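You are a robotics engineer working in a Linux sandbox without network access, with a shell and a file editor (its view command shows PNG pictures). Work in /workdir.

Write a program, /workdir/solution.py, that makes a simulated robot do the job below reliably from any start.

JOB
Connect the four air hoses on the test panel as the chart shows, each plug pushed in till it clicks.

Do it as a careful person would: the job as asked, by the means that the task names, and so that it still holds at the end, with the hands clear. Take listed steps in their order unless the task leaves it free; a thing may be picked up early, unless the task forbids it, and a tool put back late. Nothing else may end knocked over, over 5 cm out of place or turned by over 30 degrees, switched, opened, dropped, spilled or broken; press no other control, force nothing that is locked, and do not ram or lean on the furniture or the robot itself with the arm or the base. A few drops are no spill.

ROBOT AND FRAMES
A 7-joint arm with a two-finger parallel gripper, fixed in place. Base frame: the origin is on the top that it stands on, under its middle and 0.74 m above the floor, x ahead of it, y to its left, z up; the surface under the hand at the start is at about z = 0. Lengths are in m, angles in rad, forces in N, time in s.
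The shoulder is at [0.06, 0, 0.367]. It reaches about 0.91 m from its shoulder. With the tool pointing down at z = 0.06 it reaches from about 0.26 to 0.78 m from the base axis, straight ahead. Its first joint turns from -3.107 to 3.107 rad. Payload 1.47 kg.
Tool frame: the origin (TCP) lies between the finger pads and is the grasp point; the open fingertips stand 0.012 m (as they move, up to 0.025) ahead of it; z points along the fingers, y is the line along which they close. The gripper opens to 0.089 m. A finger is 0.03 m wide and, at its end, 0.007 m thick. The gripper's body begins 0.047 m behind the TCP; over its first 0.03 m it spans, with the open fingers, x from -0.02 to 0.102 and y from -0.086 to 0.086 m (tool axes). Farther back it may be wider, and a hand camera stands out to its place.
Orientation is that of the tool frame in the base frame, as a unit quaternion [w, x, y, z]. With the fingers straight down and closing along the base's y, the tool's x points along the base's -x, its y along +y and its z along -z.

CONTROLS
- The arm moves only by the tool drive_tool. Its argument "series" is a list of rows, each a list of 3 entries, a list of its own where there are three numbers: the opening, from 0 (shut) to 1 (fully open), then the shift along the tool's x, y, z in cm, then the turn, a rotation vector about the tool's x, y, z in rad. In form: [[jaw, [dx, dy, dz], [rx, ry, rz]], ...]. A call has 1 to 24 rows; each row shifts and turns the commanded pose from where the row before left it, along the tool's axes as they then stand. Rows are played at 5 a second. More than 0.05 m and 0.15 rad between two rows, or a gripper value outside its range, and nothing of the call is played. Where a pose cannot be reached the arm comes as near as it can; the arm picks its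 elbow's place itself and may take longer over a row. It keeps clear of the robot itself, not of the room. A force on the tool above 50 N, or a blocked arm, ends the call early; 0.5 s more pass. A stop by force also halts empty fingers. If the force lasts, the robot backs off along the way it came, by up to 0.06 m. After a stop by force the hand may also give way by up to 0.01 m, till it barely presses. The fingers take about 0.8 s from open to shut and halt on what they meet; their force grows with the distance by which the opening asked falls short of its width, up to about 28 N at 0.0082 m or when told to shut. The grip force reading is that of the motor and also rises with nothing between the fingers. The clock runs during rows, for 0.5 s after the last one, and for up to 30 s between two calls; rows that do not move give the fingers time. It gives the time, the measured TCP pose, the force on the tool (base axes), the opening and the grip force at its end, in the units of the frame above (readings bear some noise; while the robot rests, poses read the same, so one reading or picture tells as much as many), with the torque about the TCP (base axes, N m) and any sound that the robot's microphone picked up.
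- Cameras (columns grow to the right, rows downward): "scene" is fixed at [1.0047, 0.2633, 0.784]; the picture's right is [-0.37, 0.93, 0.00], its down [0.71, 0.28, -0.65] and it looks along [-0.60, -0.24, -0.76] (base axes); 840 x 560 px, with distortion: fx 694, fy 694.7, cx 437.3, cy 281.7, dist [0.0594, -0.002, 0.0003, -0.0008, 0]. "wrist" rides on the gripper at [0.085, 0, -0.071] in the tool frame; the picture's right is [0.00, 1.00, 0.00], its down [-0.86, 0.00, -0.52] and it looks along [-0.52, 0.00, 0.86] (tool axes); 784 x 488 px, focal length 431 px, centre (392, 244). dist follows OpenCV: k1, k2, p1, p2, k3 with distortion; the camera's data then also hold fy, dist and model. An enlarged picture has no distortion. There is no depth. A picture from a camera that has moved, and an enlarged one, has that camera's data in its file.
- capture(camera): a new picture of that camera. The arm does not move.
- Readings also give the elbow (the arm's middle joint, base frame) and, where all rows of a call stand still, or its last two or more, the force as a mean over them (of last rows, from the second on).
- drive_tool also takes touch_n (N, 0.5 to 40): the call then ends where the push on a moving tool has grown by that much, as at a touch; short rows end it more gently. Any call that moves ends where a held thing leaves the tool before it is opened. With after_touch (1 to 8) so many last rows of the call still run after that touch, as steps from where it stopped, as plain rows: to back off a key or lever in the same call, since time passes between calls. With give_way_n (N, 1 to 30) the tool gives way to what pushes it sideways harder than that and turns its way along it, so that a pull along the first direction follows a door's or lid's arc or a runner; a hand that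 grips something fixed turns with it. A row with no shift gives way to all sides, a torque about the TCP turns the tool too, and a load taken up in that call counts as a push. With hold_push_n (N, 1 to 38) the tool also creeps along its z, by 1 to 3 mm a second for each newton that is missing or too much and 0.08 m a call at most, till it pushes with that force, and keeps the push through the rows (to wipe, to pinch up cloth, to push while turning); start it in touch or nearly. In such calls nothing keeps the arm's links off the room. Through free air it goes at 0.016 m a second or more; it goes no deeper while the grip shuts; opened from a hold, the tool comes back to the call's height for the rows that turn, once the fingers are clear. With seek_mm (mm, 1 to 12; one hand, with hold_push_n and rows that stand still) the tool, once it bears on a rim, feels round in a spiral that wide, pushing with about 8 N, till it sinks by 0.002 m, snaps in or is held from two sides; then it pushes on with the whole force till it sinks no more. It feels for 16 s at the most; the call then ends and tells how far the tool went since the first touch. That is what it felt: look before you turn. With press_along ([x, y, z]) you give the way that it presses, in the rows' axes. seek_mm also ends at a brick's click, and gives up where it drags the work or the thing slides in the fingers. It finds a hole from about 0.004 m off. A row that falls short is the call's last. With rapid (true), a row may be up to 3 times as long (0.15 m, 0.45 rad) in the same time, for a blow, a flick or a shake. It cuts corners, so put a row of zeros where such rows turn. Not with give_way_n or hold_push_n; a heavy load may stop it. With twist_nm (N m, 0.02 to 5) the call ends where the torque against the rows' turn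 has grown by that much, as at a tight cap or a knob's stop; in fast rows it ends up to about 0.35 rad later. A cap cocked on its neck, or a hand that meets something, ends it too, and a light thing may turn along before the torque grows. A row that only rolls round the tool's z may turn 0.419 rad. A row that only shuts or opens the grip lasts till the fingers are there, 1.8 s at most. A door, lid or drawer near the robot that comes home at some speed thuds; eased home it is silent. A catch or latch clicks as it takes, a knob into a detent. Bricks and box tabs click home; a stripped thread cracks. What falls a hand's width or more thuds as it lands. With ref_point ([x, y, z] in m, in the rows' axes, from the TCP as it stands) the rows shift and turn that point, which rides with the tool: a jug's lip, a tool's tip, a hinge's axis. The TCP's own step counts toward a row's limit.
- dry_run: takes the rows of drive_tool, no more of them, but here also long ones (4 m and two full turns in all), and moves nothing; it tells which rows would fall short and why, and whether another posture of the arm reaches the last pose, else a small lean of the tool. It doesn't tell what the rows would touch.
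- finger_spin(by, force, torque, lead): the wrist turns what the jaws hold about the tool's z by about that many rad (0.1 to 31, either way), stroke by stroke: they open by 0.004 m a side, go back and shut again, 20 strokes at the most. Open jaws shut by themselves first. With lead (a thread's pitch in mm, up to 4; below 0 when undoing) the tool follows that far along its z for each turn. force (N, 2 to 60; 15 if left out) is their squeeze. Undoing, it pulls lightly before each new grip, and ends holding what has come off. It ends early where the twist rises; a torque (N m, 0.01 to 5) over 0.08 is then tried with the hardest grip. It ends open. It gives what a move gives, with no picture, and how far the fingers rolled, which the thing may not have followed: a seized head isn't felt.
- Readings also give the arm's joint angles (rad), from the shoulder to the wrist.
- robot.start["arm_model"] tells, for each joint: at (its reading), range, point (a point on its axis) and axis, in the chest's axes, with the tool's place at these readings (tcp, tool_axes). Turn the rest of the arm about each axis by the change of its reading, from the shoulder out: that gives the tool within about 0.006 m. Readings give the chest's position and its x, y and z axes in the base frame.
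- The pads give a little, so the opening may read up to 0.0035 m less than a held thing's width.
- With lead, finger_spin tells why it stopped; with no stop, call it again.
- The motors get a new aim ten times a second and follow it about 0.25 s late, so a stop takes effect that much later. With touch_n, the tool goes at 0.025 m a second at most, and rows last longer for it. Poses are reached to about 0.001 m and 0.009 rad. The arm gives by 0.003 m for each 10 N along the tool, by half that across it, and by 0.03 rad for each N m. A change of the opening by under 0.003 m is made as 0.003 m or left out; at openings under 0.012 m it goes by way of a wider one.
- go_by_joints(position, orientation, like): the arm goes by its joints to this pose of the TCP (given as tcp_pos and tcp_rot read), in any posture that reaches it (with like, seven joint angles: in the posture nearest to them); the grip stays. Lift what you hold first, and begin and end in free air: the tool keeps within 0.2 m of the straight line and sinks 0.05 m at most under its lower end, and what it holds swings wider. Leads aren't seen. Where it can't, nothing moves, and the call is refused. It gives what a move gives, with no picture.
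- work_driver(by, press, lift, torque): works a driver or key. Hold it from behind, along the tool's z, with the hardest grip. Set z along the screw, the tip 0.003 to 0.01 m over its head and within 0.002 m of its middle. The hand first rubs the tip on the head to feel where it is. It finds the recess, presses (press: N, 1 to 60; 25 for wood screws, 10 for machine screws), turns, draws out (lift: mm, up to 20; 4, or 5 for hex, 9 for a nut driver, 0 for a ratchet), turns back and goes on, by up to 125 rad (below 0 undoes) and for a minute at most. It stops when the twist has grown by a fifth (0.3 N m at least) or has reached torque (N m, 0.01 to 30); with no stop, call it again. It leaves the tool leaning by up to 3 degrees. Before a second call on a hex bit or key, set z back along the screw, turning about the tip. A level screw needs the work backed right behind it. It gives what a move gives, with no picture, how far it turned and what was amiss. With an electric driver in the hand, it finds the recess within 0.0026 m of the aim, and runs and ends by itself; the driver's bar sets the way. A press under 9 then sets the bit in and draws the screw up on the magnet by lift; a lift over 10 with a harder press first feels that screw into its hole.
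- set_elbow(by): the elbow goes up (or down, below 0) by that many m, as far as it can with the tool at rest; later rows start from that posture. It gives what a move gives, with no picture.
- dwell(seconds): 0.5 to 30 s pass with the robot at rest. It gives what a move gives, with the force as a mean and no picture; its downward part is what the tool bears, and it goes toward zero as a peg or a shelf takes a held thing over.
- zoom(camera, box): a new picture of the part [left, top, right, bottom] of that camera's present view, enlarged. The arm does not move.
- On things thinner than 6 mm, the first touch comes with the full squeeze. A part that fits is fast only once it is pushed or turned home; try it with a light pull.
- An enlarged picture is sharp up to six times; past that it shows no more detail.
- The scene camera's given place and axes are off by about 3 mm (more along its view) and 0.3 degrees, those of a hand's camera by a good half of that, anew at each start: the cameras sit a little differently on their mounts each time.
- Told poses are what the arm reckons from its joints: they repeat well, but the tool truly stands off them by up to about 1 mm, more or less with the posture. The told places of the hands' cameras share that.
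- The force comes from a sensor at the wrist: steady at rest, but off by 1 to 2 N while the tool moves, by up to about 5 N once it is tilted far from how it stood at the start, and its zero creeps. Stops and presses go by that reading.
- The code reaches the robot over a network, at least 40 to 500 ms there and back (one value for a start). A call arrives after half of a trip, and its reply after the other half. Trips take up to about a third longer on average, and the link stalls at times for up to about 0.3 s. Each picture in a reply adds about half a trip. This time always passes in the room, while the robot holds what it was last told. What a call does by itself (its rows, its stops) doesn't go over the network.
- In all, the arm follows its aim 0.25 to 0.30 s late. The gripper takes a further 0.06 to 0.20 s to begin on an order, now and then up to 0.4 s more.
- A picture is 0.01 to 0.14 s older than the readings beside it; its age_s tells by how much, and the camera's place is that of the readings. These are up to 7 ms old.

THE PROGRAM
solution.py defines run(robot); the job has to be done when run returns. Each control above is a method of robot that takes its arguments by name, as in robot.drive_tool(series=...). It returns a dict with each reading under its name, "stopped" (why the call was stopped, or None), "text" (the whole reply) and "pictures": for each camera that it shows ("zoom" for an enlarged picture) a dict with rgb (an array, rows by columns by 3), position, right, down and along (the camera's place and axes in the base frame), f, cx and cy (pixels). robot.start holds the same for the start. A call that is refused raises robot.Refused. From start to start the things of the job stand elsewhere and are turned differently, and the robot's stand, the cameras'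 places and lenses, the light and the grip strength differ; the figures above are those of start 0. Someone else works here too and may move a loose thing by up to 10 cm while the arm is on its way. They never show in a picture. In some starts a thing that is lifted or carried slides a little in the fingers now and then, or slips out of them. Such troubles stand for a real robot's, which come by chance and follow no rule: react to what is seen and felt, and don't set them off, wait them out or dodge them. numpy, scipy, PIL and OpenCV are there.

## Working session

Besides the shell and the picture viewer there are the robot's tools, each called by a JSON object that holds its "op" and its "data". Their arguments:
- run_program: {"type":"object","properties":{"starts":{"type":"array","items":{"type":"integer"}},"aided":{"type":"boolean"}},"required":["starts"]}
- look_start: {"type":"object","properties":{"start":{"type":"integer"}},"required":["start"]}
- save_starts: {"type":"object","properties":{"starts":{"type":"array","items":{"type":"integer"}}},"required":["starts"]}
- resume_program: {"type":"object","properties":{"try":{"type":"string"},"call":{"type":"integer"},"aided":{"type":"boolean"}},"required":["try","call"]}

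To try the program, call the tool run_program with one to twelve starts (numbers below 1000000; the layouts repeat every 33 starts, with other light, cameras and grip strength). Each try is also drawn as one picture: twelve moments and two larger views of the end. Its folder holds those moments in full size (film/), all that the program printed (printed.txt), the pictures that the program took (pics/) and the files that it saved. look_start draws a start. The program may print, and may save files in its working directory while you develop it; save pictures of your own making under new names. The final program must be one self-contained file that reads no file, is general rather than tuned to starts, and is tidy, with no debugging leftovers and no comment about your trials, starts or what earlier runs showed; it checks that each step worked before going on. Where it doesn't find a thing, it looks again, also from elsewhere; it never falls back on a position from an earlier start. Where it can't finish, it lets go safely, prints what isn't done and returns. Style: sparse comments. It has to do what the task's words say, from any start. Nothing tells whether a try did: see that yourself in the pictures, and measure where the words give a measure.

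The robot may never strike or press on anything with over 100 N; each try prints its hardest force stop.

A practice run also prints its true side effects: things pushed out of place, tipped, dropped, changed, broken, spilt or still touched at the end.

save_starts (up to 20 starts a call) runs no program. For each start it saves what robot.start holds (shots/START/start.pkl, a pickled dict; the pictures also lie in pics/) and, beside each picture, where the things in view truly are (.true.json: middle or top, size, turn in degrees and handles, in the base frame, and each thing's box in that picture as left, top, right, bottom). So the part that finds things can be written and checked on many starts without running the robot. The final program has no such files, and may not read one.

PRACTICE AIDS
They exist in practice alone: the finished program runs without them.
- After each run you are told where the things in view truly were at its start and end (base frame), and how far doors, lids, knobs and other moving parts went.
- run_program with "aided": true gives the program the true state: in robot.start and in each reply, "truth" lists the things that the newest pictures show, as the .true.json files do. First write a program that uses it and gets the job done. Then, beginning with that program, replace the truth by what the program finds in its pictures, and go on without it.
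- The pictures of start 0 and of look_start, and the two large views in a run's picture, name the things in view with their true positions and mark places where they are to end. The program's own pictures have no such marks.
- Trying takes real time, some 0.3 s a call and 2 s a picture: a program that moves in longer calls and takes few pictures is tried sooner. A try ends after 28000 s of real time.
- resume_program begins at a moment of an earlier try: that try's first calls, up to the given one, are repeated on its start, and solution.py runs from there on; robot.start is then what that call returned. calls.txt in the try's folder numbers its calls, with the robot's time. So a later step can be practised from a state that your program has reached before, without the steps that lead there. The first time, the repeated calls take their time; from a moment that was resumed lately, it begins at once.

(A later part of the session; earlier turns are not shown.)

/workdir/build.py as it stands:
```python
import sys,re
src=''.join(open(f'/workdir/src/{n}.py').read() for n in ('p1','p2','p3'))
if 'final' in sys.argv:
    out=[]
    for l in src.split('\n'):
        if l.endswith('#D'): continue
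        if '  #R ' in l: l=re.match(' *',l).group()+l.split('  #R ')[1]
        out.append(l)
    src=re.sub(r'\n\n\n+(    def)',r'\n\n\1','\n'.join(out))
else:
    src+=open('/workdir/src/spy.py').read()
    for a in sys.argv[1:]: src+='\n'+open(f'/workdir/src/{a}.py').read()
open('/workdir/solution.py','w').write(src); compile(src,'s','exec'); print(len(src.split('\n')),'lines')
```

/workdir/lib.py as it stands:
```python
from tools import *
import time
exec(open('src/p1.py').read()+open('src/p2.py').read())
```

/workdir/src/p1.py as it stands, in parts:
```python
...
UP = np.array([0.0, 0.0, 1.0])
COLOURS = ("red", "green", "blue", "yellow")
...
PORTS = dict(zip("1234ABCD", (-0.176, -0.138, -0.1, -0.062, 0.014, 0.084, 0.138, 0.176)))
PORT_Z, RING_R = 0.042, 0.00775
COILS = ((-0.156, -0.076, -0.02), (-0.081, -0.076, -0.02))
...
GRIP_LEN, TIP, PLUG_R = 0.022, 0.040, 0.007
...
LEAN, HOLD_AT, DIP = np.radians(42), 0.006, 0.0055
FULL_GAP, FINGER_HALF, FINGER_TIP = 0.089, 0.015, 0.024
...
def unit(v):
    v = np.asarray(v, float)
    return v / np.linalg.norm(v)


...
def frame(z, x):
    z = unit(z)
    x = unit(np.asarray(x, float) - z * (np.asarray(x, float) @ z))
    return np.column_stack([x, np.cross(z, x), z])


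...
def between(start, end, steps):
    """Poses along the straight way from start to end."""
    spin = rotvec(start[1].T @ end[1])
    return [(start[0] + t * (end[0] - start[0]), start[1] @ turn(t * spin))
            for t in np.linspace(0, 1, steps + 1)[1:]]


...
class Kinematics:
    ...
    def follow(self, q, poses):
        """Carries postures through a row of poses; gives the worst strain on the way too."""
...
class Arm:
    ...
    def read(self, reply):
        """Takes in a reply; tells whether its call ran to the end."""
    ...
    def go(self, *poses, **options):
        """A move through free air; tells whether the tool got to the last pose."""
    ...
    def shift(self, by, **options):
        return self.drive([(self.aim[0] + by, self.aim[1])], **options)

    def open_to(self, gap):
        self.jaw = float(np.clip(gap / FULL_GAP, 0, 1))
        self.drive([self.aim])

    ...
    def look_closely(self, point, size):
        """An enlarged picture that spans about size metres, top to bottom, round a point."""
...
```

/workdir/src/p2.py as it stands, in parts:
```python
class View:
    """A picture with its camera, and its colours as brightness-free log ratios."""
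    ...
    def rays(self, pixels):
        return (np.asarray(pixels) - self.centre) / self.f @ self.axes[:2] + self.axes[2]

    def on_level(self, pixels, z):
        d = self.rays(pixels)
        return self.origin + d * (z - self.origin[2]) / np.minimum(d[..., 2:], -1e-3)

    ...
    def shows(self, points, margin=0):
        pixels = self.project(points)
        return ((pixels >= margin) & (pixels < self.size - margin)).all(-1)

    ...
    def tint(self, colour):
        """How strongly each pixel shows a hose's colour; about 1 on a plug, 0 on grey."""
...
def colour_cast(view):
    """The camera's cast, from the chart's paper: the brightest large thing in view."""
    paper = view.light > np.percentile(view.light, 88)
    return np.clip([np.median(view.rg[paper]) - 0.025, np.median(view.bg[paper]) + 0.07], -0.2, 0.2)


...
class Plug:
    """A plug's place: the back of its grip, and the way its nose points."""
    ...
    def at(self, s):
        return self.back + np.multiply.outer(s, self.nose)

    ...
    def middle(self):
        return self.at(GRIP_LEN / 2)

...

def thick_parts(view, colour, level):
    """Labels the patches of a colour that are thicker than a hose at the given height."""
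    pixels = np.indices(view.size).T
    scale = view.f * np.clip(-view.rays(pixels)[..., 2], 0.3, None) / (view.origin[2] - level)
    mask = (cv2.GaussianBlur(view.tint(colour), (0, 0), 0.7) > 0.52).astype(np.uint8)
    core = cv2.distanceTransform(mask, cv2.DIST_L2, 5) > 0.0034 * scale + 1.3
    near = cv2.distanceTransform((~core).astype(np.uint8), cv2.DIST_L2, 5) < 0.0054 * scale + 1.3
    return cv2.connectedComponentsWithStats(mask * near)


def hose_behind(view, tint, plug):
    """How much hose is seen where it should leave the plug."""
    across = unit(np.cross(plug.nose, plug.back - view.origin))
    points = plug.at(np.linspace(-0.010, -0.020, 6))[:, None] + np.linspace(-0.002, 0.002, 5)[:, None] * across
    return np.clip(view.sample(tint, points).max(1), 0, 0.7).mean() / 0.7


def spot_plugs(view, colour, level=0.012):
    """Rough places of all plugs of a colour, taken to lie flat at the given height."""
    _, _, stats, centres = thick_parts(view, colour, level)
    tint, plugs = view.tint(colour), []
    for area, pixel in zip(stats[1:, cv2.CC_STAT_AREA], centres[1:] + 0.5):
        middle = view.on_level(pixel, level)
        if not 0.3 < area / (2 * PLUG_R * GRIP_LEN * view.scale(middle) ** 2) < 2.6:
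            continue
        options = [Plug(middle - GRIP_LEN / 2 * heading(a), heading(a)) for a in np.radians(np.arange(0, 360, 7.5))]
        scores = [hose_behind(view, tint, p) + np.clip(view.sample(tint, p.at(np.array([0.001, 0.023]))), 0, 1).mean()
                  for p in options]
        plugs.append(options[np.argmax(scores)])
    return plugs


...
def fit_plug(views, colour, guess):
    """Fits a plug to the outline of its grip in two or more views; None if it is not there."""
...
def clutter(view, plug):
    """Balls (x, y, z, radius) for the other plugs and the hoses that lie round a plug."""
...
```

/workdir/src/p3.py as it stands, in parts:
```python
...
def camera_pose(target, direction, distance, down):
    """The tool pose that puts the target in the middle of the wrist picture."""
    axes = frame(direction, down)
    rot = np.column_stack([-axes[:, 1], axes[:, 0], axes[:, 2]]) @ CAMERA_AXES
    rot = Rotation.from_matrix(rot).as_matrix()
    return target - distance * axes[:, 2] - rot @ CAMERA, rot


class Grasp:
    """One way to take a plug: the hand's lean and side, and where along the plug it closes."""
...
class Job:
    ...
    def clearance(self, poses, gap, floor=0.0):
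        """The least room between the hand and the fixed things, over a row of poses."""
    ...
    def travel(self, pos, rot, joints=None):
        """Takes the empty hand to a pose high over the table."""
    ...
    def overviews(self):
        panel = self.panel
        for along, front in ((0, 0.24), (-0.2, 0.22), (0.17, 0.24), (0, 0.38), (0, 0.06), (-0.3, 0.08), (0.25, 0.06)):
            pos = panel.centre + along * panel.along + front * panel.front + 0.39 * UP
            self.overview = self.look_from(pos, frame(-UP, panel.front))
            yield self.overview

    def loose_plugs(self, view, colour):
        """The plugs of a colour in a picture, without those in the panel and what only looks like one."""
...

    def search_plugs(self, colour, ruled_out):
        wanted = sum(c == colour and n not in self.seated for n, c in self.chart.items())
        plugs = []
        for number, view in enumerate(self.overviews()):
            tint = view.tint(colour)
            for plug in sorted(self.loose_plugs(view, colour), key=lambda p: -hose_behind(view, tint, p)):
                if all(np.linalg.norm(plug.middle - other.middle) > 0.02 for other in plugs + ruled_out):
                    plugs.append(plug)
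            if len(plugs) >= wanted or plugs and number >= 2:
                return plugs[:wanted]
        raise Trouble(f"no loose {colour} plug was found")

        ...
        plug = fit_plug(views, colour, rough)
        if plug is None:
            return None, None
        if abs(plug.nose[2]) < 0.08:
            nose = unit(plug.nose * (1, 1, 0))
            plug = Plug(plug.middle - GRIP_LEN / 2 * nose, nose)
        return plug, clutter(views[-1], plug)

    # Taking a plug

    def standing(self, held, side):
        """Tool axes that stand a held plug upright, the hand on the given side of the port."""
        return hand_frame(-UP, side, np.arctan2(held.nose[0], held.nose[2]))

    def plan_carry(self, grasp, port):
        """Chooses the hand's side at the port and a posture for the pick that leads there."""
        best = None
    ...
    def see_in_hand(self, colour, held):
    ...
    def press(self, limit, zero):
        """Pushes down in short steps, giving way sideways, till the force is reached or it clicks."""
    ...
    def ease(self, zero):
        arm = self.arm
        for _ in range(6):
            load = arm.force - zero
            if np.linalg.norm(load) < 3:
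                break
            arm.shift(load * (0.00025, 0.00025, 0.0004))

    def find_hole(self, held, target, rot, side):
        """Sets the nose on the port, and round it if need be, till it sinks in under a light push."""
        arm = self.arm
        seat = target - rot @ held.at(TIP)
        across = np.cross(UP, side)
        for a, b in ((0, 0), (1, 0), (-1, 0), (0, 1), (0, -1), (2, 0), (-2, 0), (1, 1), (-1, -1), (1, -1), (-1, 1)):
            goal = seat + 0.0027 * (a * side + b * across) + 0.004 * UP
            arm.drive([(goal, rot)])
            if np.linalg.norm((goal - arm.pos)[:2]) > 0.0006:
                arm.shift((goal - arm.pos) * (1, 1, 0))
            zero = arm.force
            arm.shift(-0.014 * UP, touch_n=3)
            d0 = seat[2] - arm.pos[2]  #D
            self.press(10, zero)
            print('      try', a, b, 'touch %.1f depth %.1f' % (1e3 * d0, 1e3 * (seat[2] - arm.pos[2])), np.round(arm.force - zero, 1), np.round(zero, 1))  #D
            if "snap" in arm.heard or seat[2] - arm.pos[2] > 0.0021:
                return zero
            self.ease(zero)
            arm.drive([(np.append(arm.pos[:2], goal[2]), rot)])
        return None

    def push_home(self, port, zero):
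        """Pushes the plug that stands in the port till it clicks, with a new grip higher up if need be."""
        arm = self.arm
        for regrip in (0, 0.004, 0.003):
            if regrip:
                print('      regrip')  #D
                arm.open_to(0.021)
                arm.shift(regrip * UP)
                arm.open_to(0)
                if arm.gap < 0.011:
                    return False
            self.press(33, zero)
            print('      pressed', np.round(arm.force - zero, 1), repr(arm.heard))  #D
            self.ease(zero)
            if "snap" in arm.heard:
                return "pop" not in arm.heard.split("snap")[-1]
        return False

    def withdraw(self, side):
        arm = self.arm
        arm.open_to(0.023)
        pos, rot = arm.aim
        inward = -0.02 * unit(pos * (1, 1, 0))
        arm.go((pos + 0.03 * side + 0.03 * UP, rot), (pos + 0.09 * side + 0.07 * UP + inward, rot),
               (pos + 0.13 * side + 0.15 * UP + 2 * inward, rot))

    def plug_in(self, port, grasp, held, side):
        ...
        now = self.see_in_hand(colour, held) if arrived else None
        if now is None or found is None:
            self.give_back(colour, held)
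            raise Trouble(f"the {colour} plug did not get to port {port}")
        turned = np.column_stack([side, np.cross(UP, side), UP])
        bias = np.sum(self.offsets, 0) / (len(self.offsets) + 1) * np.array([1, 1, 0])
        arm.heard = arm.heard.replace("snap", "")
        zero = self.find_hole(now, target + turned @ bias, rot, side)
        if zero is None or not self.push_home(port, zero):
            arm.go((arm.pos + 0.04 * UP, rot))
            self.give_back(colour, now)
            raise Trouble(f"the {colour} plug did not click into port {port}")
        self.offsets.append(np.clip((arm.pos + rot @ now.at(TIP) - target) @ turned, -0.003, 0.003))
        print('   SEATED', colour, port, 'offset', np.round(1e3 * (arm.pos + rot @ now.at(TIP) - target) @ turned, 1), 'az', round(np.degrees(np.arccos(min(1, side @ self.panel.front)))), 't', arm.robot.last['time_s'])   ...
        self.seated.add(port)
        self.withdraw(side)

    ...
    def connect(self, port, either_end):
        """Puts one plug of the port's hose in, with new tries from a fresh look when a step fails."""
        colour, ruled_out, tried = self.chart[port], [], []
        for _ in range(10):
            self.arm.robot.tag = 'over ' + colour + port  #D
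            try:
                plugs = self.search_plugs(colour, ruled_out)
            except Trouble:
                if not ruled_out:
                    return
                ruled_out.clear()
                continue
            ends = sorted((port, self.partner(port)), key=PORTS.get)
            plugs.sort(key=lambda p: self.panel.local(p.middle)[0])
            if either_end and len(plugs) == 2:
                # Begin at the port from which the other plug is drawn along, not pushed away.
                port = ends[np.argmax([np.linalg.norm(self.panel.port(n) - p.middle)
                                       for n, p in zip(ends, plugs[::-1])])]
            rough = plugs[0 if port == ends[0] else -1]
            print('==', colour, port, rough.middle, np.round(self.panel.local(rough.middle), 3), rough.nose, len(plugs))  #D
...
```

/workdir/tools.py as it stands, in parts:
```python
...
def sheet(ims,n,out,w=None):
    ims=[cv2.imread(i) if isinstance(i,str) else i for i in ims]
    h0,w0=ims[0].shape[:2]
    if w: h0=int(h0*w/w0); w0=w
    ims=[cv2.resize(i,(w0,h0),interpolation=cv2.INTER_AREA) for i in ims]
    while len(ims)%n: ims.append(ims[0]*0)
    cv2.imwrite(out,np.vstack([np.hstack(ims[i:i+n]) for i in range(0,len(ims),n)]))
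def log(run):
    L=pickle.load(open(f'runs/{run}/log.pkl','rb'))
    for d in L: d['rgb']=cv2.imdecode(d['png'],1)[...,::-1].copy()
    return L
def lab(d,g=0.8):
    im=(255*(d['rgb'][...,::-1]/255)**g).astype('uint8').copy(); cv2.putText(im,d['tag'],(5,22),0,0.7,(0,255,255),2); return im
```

```bash
cd /workdir; cat > t5.py <<'E'
from lib import *
L=log('011_start4')
sel=[d for d in L if d['n'] in (68,71,73,97,99,102)]
print(sel[0]['truth'][:3])
sheet([lab(d) for d in sel],2,'tmp/a.png',784)
E
python t5.py
```

```text
[{'name': 'blue air hose', 'centre': [0.542, 0.083, 0.012], 'corners': [[0.743, 0.079, 0.016], [0.34, 0.088, 0.016], [0.34, 0.088, 0.016], [0.743, 0.079, 0.016]], 'top_z': 0.016}, {'name': 'blue hose plug', 'centre': [0.769, 0.078, 0.016], 'size': [0.015, 0.015, 0.04], 'yaw': -91.0, 'tilt': 90, 'foot_top_z': [0.006, 0.025]}, {'name': 'blue hose plug', 'centre': [0.314, 0.088, 0.016], 'size': [0.015, 0.015, 0.04], 'yaw': -91.0, 'tilt': 90, 'foot_top_z': [0.006, 0.025]}]
```

View /workdir/tmp/a.png

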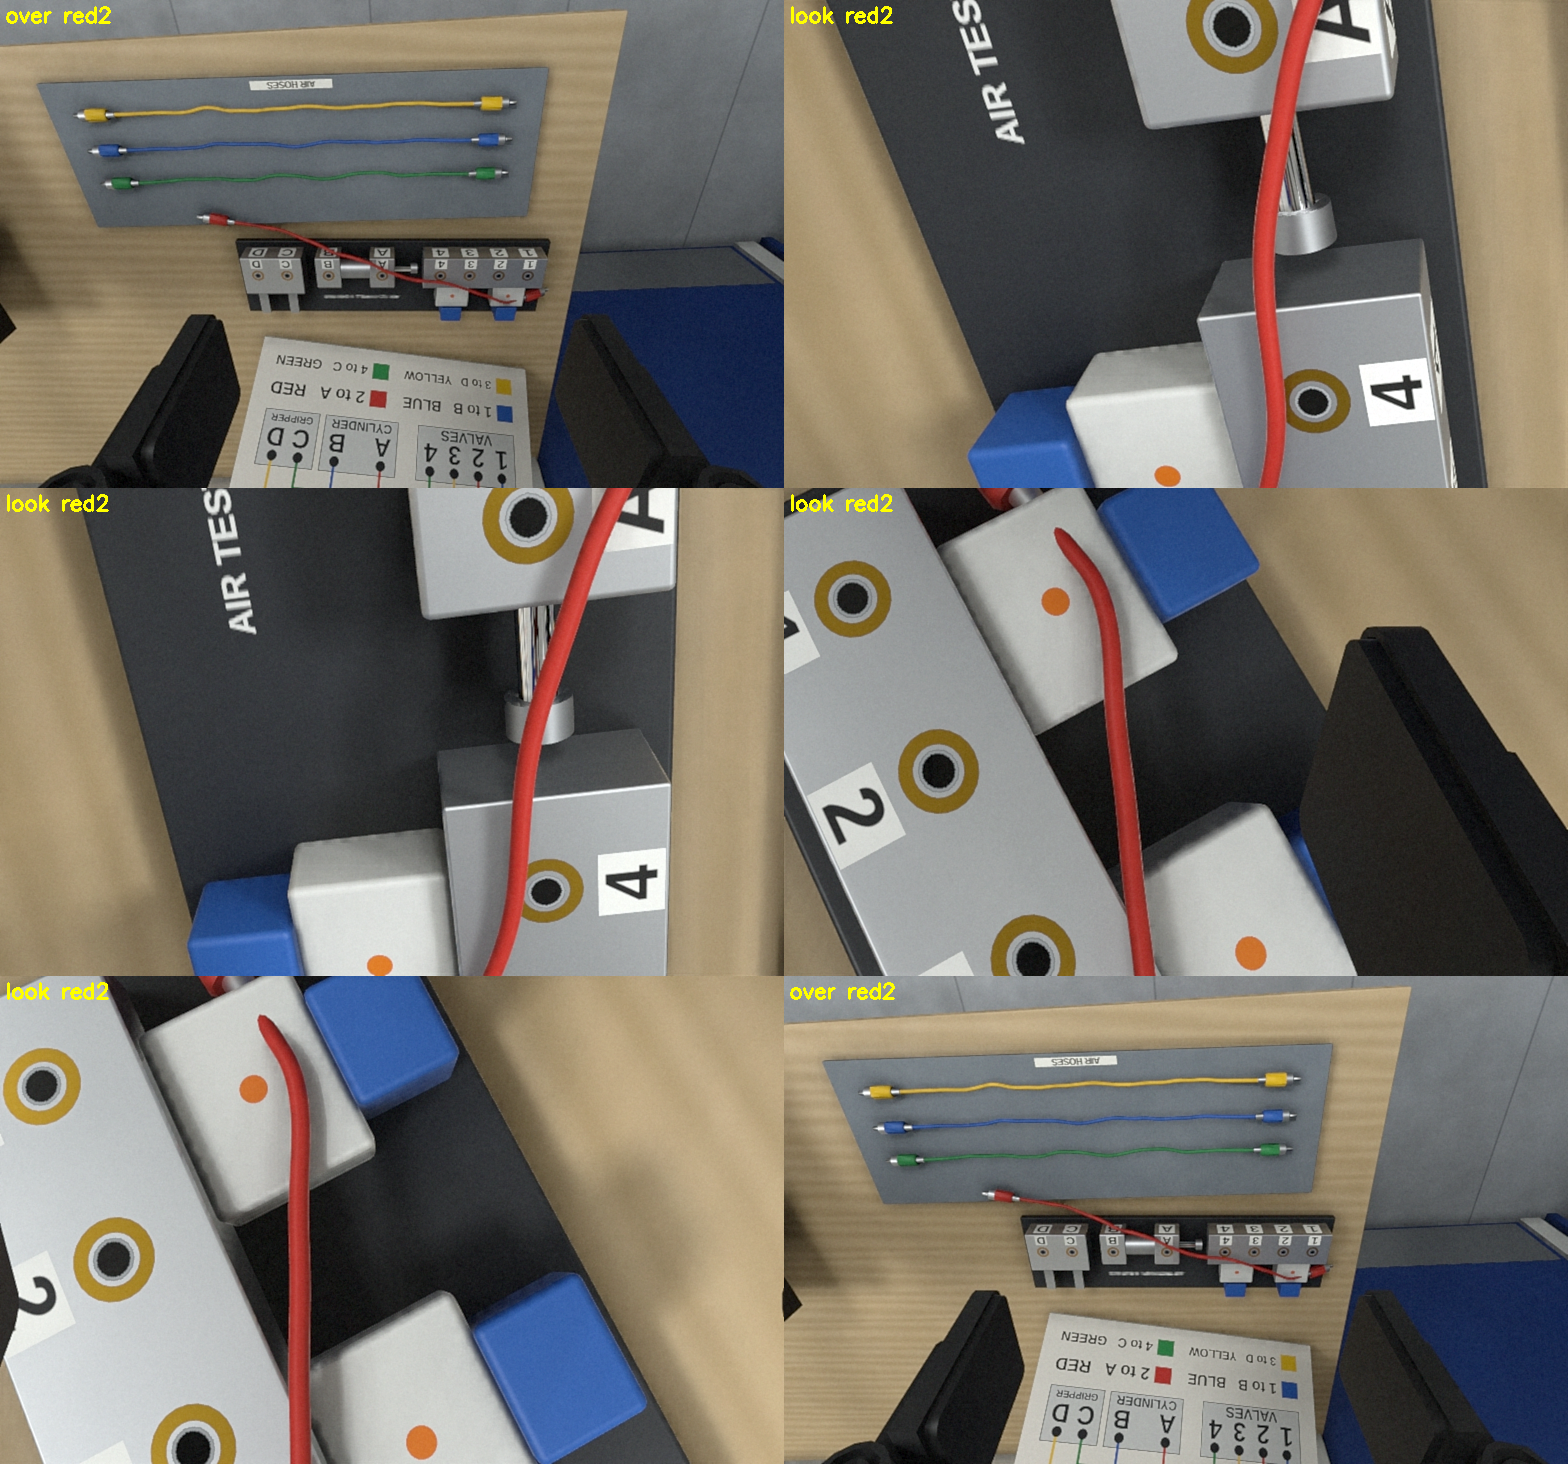

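```bash
cd /workdir; cat > t5.py <<'E'
from lib import *
L=log('011_start4')
ch=[d for d in L if d['tag']=='chart'][0]
cast=colour_cast(View(ch)); print(cast)
ims=[]
for d in [d for d in L if d['n'] in (68,102)]:
    v=View(d,np.array([-1.8,-.3,-1.1])*1e-3,cast)
    P=spot_plugs(v,'red')
    print([(p.middle,round(hose_behind(v,v.tint('red'),p),2)) for p in P])
    n,lab_,st,c=thick_parts(v,'red',0.012)
    print(st)
    im=d['rgb'][...,::-1].copy(); t=v.tint('red')
    a=im[180:340,180:600]; b=cv2.cvtColor(np.clip(t*200,0,255).astype('uint8'),cv2.COLOR_GRAY2BGR); b[lab_>0,0]=0
    b[(t>0.52),1]=0
    ims+= [cv2.resize(a,None,fx=3.5,fy=3.5,interpolation=cv2.INTER_NEAREST),cv2.resize(b[180:340,180:600],None,fx=3.5,fy=3.5,interpolation=cv2.INTER_NEAREST)]
sheet(ims[:2],1,'tmp/a.png')
E
python t5.py
```

```text
[-0.013  0.012]
[(array([ 0.4215, -0.0094,  0.012 ]), np.float32(0.91)), (array([ 0.5797, -0.0741,  0.012 ]), np.float32(1.0)), (array([ 0.6526, -0.1121,  0.012 ]), np.float32(0.99)), (array([ 0.676 , -0.1199,  0.012 ]), np.float32(1.0)), (array([ 0.7593, -0.1469,  0.012 ]), np.float32(0.94)), (array([ 0.8388, -0.1552,  0.012 ]), np.float32(0.05)), (array([ 0.6024, -0.3649,  0.012 ]), np.float32(0.42))]
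[[     0      0    784    488 381680]
 [   210    213     19     13    187]
 [   338    251     17     10    113]
 [   396    272     11      9     65]
 [   413    276     11      8     61]
 [   470    289     14      9     86]
 [   525    289     16     14    170]
 [   370    391     16     16    230]]
[(array([ 0.4212, -0.0094,  0.012 ]), np.float32(0.93)), (array([ 0.5784, -0.0733,  0.012 ]), np.float32(1.0)), (array([ 0.6511, -0.1111,  0.012 ]), np.float32(0.99)), (array([ 0.6732, -0.1192,  0.012 ]), np.float32(1.0)), (array([ 0.7554, -0.1451,  0.012 ]), np.float32(0.98)), (array([ 0.8379, -0.1545,  0.012 ]), np.float32(0.01)), (array([ 0.6016, -0.3641,  0.012 ]), np.float32(0.44))]
[[     0      0    784    488 381699]
 [   211    213     19     13    184]
 [   338    252     17      8    106]
 [   396    272     11      9     64]
 [   411    276     13      8     76]
 [   470    289     11      8     63]
 [   526    289     16     14    172]
 [   371    391     16     17    228]]
```

View /workdir/tmp/a.png

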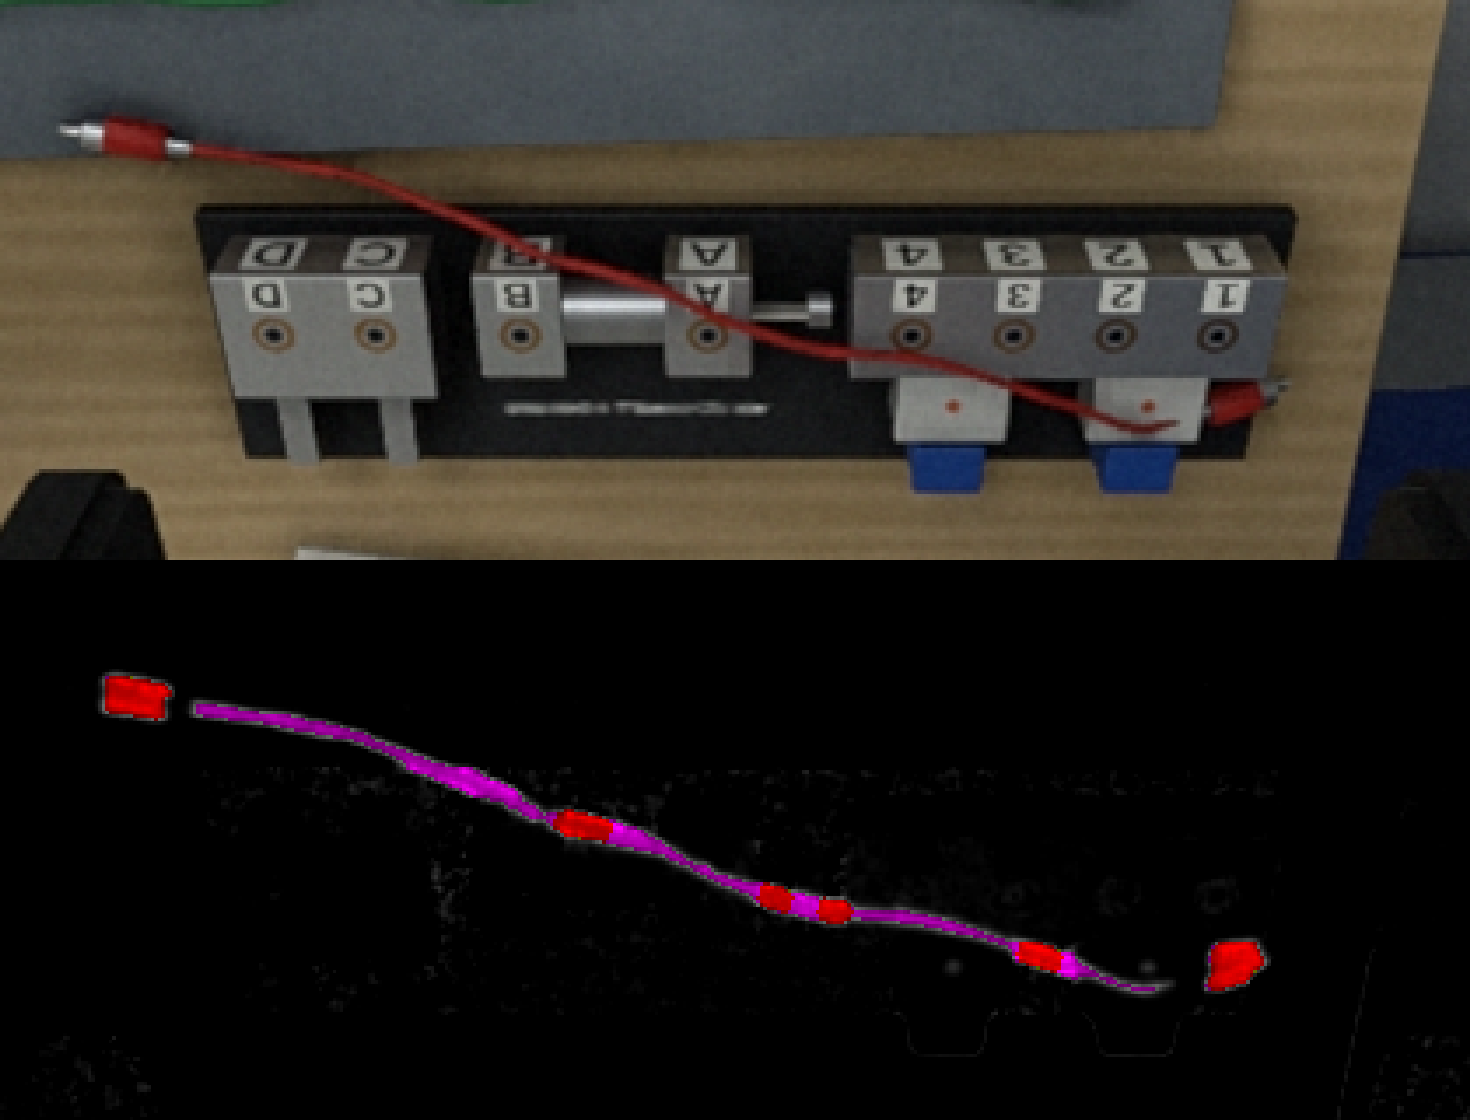

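```bash
cd /workdir; python - <<'E'
import re
def sub(f,a,b,n=1):
    s=open(f).read(); assert s.count(a)>=1,(f,a); open(f,'w').write(s.replace(a,b) if n==0 else s.replace(a,b,n))
sub('src/p1.py','PORT_Z, RING_R = 0.042, 0.00775','PORT_Z, RING_R = 0.042, 0.00793')
sub('src/p2.py','''def thick_parts(view, colour, level):
    """Labels the patches of a colour that are thicker than a hose at the given height."""
    pixels = np.indices(view.size).T
    scale = view.f * np.clip(-view.rays(pixels)[..., 2], 0.3, None) / (view.origin[2] - level)
    mask = (cv2.GaussianBlur(view.tint(colour), (0, 0), 0.7) > 0.52).astype(np.uint8)
    core = cv2.distanceTransform(mask, cv2.DIST_L2, 5) > 0.0034 * scale + 1.3
    near = cv2.distanceTransform((~core).astype(np.uint8), cv2.DIST_L2, 5) < 0.0054 * scale + 1.3
''','''def thick_parts(view, colour, level, radius=0.0034):
    """Labels the patches of a colour that are thicker than a hose at the given height."""
    pixels = np.indices(view.size).T
    scale = view.f * np.clip(-view.rays(pixels)[..., 2], 0.3, None) / (view.origin[2] - level)
    tint = cv2.GaussianBlur(view.tint(colour), (0, 0), 0.7)
    glow = tint * view.light
    mask = ((tint > 0.52) & (glow > 0.35 * cv2.dilate(glow, np.ones((5, 5))))).astype(np.uint8)
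    core = cv2.distanceTransform(mask, cv2.DIST_L2, 5) > radius * scale + 1.0
    near = cv2.distanceTransform((~core).astype(np.uint8), cv2.DIST_L2, 5) < 1.6 * radius * scale + 1.3
''')
sub('src/p2.py','''def spot_plugs(view, colour, level=0.012):
    """Rough places of all plugs of a colour, taken to lie flat at the given height."""
    _, _, stats, centres = thick_parts(view, colour, level)''','''def spot_plugs(view, colour, level=0.012, radius=0.0034):
    """Rough places of all plugs of a colour, taken to lie flat at the given height."""
    _, _, stats, centres = thick_parts(view, colour, level, radius)''')
E
cat > t5.py <<'E'
from lib import *
import sys
for run,mount in (('011_start4',[-1.8,-.3,-1.1]),('011_start0',[-2.5,-1.2,-1.7])):
    L=log(run)
    ch=[d for d in L if d['tag']=='chart'][0]
    cast=colour_cast(View(ch)); m=np.array(mount)*1e-3
    seen=set()
    for d in L:
        if not d['tag'].startswith('over') or d['cam']!='wrist': continue
        key=(tuple(np.round(d['pos'],2)),str([t['centre'] for t in d['truth'] if 'plug' in t['name']]))
        if key in seen: continue
        seen.add(key)
        v=View(d,m,cast); out=[]
        for c in COLOURS:
            T=[t for t in d['truth'] if t['name']==c+' hose plug']
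            P=spot_plugs(v,c)
            def dist(p,t): return np.linalg.norm(np.cross(unit(p.middle-v.origin),np.array(t['centre'])-v.origin))
            for t in T:
                if t['tilt']>20 and v.shows(np.array(t['centre']),10) and not any(dist(p,t)<0.02 for p in P): out.append(('MISS',c,t['centre']))
            for p in P:
                if not any(dist(p,t)<0.022 for t in T) and p.middle[1]>-0.215 and not (c=='blue' and p.middle[1]<-0.16): out.append(('false',c,p.middle.round(3).tolist()))
        print(run,d['n'],out)
    # stereo fits
    for a,b in zip(L,L[1:]):
        if a['tag'].startswith('look') and b['tag']==a['tag'] and b['n']==a['n']+2:
            c=a['tag'][5:-1]; V=[View(a,m,cast),View(b,m,cast)]
            g=V[1].on_level(V[1].size/2,.012); t=min([t for t in b['truth'] if t['name']==c+' hose plug'],key=lambda t:np.linalg.norm(t['centre']-g))
            if np.linalg.norm(t['centre']-g)>0.03: continue
            p=fit_plug(V,c,Plug(g-[.011,0,0],np.array([1.,0,0])))
            print(b['n'],c,None if p is None else (np.round(1e3*(p.at(.02)-t['centre'])@frame(p.nose,UP),1),round(p.miss*1e3,2),np.round(p.nose,2)))
E
python t5.py 2>&1 | cut -c1-220
```

```text
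011_start4 15 [('false', 'blue', [1.151, -0.09, 0.012])]
011_start4 68 [('false', 'blue', [1.151, -0.089, 0.012])]
011_start4 104 [('false', 'blue', [1.129, -0.119, 0.012])]
011_start4 106 []
011_start4 163 [('false', 'blue', [1.15, -0.088, 0.012])]
011_start4 167 [('false', 'blue', [1.129, -0.119, 0.012])]
011_start4 169 []
011_start4 171 [('false', 'blue', [1.124, -0.02, 0.012])]
011_start4 173 [('false', 'green', [0.626, 0.043, 0.012]), ('false', 'green', [0.718, 0.038, 0.012])]
011_start4 186 [('false', 'green', [0.626, 0.043, 0.012]), ('false', 'green', [0.715, 0.037, 0.012])]
011_start4 235 [('false', 'green', [0.697, 0.038, 0.012])]
011_start4 290 [('false', 'blue', [1.152, -0.09, 0.012])]
011_start4 331 [('false', 'blue', [1.151, -0.089, 0.012])]
011_start4 364 [('false', 'blue', [1.152, -0.09, 0.012])]
011_start4 401 [('false', 'blue', [1.152, -0.09, 0.012])]
011_start4 439 [('false', 'blue', [1.15, -0.089, 0.012])]
011_start4 473 [('false', 'blue', [1.15, -0.088, 0.012])]
011_start4 475 [('false', 'blue', [1.131, -0.119, 0.012])]
011_start4 481 []
011_start4 483 [('false', 'blue', [1.125, -0.021, 0.012])]
011_start4 485 []
011_start4 488 []
011_start4 518 []
20 red (array([ 1. , -0.7,  1.4]), np.float64(0.08), array([ 1.  , -0.03, -0.03]))
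111 red (array([ 0.3, -0.6,  0.6]), np.float64(0.16), array([-0.97,  0.24,  0.01]))
260 green (array([-0.6, -0.3,  1.3]), np.float64(0.1), array([ 1.  , -0.03, -0.06]))
302 green (array([ 0.1, -0.2,  0.4]), np.float64(0.09), array([-0.9 ,  0.44, -0.01]))
336 blue (array([0.5, 0.4, 0.5]), np.float64(0.07), array([-1.  ,  0.02, -0.01]))
369 yellow (array([-0.1, -0.6,  1.3]), np.float64(0.14), array([ 1.  , -0.03,  0.01]))
406 blue (array([0. , 0.5, 0.8]), np.float64(0.12), array([ 0.54,  0.84, -0.02]))
444 yellow (array([-0.4,  0.6,  0.5]), np.float64(0.18), array([-0.79,  0.62,  0.01]))
011_start0 15 [('false', 'blue', [0.968, -0.102, 0.012])]
011_start0 88 [('false', 'blue', [0.971, -0.103, 0.012])]
011_start0 126 [('false', 'blue', [0.969, -0.102, 0.012])]
011_start0 156 [('false', 'blue', [0.967, -0.101, 0.012])]
011_start0 188 [('false', 'blue', [0.97, -0.103, 0.012])]
011_start0 218 [('false', 'blue', [0.973, -0.105, 0.012])]
011_start0 252 [('false', 'blue', [0.971, -0.103, 0.012])]
011_start0 286 [('false', 'blue', [0.973, -0.105, 0.012])]
20 red (array([0.9, 0.5, 0.7]), np.float64(0.09), array([ 1.  ,  0.  , -0.03]))
101 red (array([ 0.3, -0.6, -0.1]), np.float64(0.16), array([-0.88,  0.47, -0.04]))
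131 green (array([ 0.4,  0.1, -0.1]), np.float64(0.11), array([-1.  , -0.02, -0.02]))
161 green (array([0.7, 0.8, 0.1]), np.float64(0.1), array([ 0.86,  0.51, -0.03]))
193 blue (array([-0.4, -0.2,  0.3]), np.float64(0.09), array([-1.  , -0.02, -0.03]))
223 yellow (array([-0.4,  0.2,  0.7]), np.float64(0.16), array([ 1.  , -0.  , -0.02]))
259 blue (array([0.4, 0.9, 0.9]), np.float64(0.08), array([ 0.83,  0.56, -0.04]))
299 yellow (array([-1.3,  0.5, -0. ]), np.float64(0.16), array([-0.65,  0.76, -0.01]))
```

```bash
cd /workdir; python - <<'E'
import re
def sub(f,a,b,n=1):
    s=open(f).read(); assert s.count(a)>=1,(f,a); open(f,'w').write(s.replace(a,b) if n==0 else s.replace(a,b,n))
def cut(f,a,b,new):
    s=open(f).read(); i=s.index(a); j=s.index(b,i); open(f,'w').write(s[:i]+new+s[j:])
f='src/p3.py'
cut(f,'    def search_plugs(','    # Taking a plug','''    def confirm(self, rough, colour):
        """The plug as an enlarged picture shows it, with its hose; None if it is doubtful."""
        view = self.arm.look_closely(rough.middle, 0.09)
        tint = view.tint(colour)
        return next((p for p in spot_plugs(view, colour, radius=0.0048)
                     if np.linalg.norm(p.middle - rough.middle) < 0.015 and hose_behind(view, tint, p) > 0.4), None)

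    def search_plugs(self, colour, ruled_out):
        wanted = sum(c == colour and n not in self.seated for n, c in self.chart.items())
        sure, doubtful = [], []
        for number, view in enumerate(self.overviews()):
            tint = view.tint(colour)
            for rough in sorted(self.loose_plugs(view, colour), key=lambda p: -hose_behind(view, tint, p))[:6]:
                if all(np.linalg.norm(rough.middle - other.middle) > 0.02 for other in sure + ruled_out):
                    plug = self.confirm(rough, colour)
                    print('      seen', number, rough.middle, plug is not None)  #D
                    (sure if plug else doubtful).append(plug or rough)
                if len(sure) == wanted:
                    return sure
            if sure and number >= 2:
                return sure
        return sure or sorted(doubtful, key=lambda p: np.linalg.norm(p.middle - self.panel.centre))[:1]

    def inspect(self, rough, colour, port):
        """Two close looks from above; gives the plug's exact place and the things round it."""
        arm = self.arm
        grasp = Grasp(rough, UP, LEAN, HOLD_AT, DIP, FULL_GAP)
        plan = self.plan_carry(grasp, port)
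        outward = unit(rough.middle * (1, 1, 0)) * (1 if np.linalg.norm(rough.middle) > 0.45 else -1)
        above, rot = grasp.way_in[0] if plan else camera_pose(rough.middle, -UP, 0.24, -outward)
        aside = 0.06 * rot[:, 1] * (1 if rot[:, 1] @ self.panel.front > 0 else -1)
        while self.clearance([(above, rot), (above + aside, rot)], FULL_GAP) < 0.015 and above[2] < 0.3:
            above = above + 0.02 * UP
        high = (above + aside + 0.08 * UP - 0.03 * outward, rot)
        joints = self.kin.follow(plan[1][None], between(grasp.lifted, high, 3))[0][0] if plan else None
        if not self.travel(*high, joints):
            return None, None
        views = []
        self.arm.robot.tag = 'look ' + colour + port  #D
        for pos in (above + aside, above):
            arm.go((pos, rot), (pos, rot))
            views.append(arm.look_closely(rough.middle, 0.11))
        plug = fit_plug(views, colour, rough)
        if plug is None:
            return None, None
        if abs(plug.nose[2]) < 0.08:
            nose = unit(plug.nose * (1, 1, 0))
            plug = Plug(plug.middle - GRIP_LEN / 2 * nose, nose)
        return plug, clutter(views[-1], plug)

''')
sub(f,'''            try:
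                plugs = self.search_plugs(colour, ruled_out)
            except Trouble:
                if not ruled_out:
                    return
''','''            plugs = self.search_plugs(colour, ruled_out)
            if not plugs:
                if not ruled_out:
                    return
''')
sub(f,'seat[2] - arm.pos[2] > 0.0021:','seat[2] - arm.pos[2] > 0.0022:')
cut(f,'    def push_home(','    def withdraw','''    def push_home(self, port, held, target, zero):
        """Pushes the plug that stands in the port till it clicks, with a new grip higher up if it slides."""
        arm = self.arm
        for _ in range(3):
            self.press(33, zero)
            print('      pressed', np.round(arm.force - zero, 1), repr(arm.heard))  #D
            self.ease(zero)
            if "snap" in arm.heard:
                return "pop" not in arm.heard.split("snap")[-1]
            now = self.see_in_hand(self.chart[port], held)
            if now is None or (arm.pos + arm.rot @ now.at(TIP))[2] > target[2] - 0.004:
                break
            print('      regrip')  #D
            arm.open_to(0.019)
            arm.shift(np.clip((held.back - now.back) @ held.nose, 0.002, 0.008) * UP)
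            arm.open_to(0)
            if arm.gap < 0.011:
                break
        return False

''')
sub(f,'self.push_home(port, zero)','self.push_home(port, now, target, zero)')
E
python build.py
```

```text
1191 lines
```

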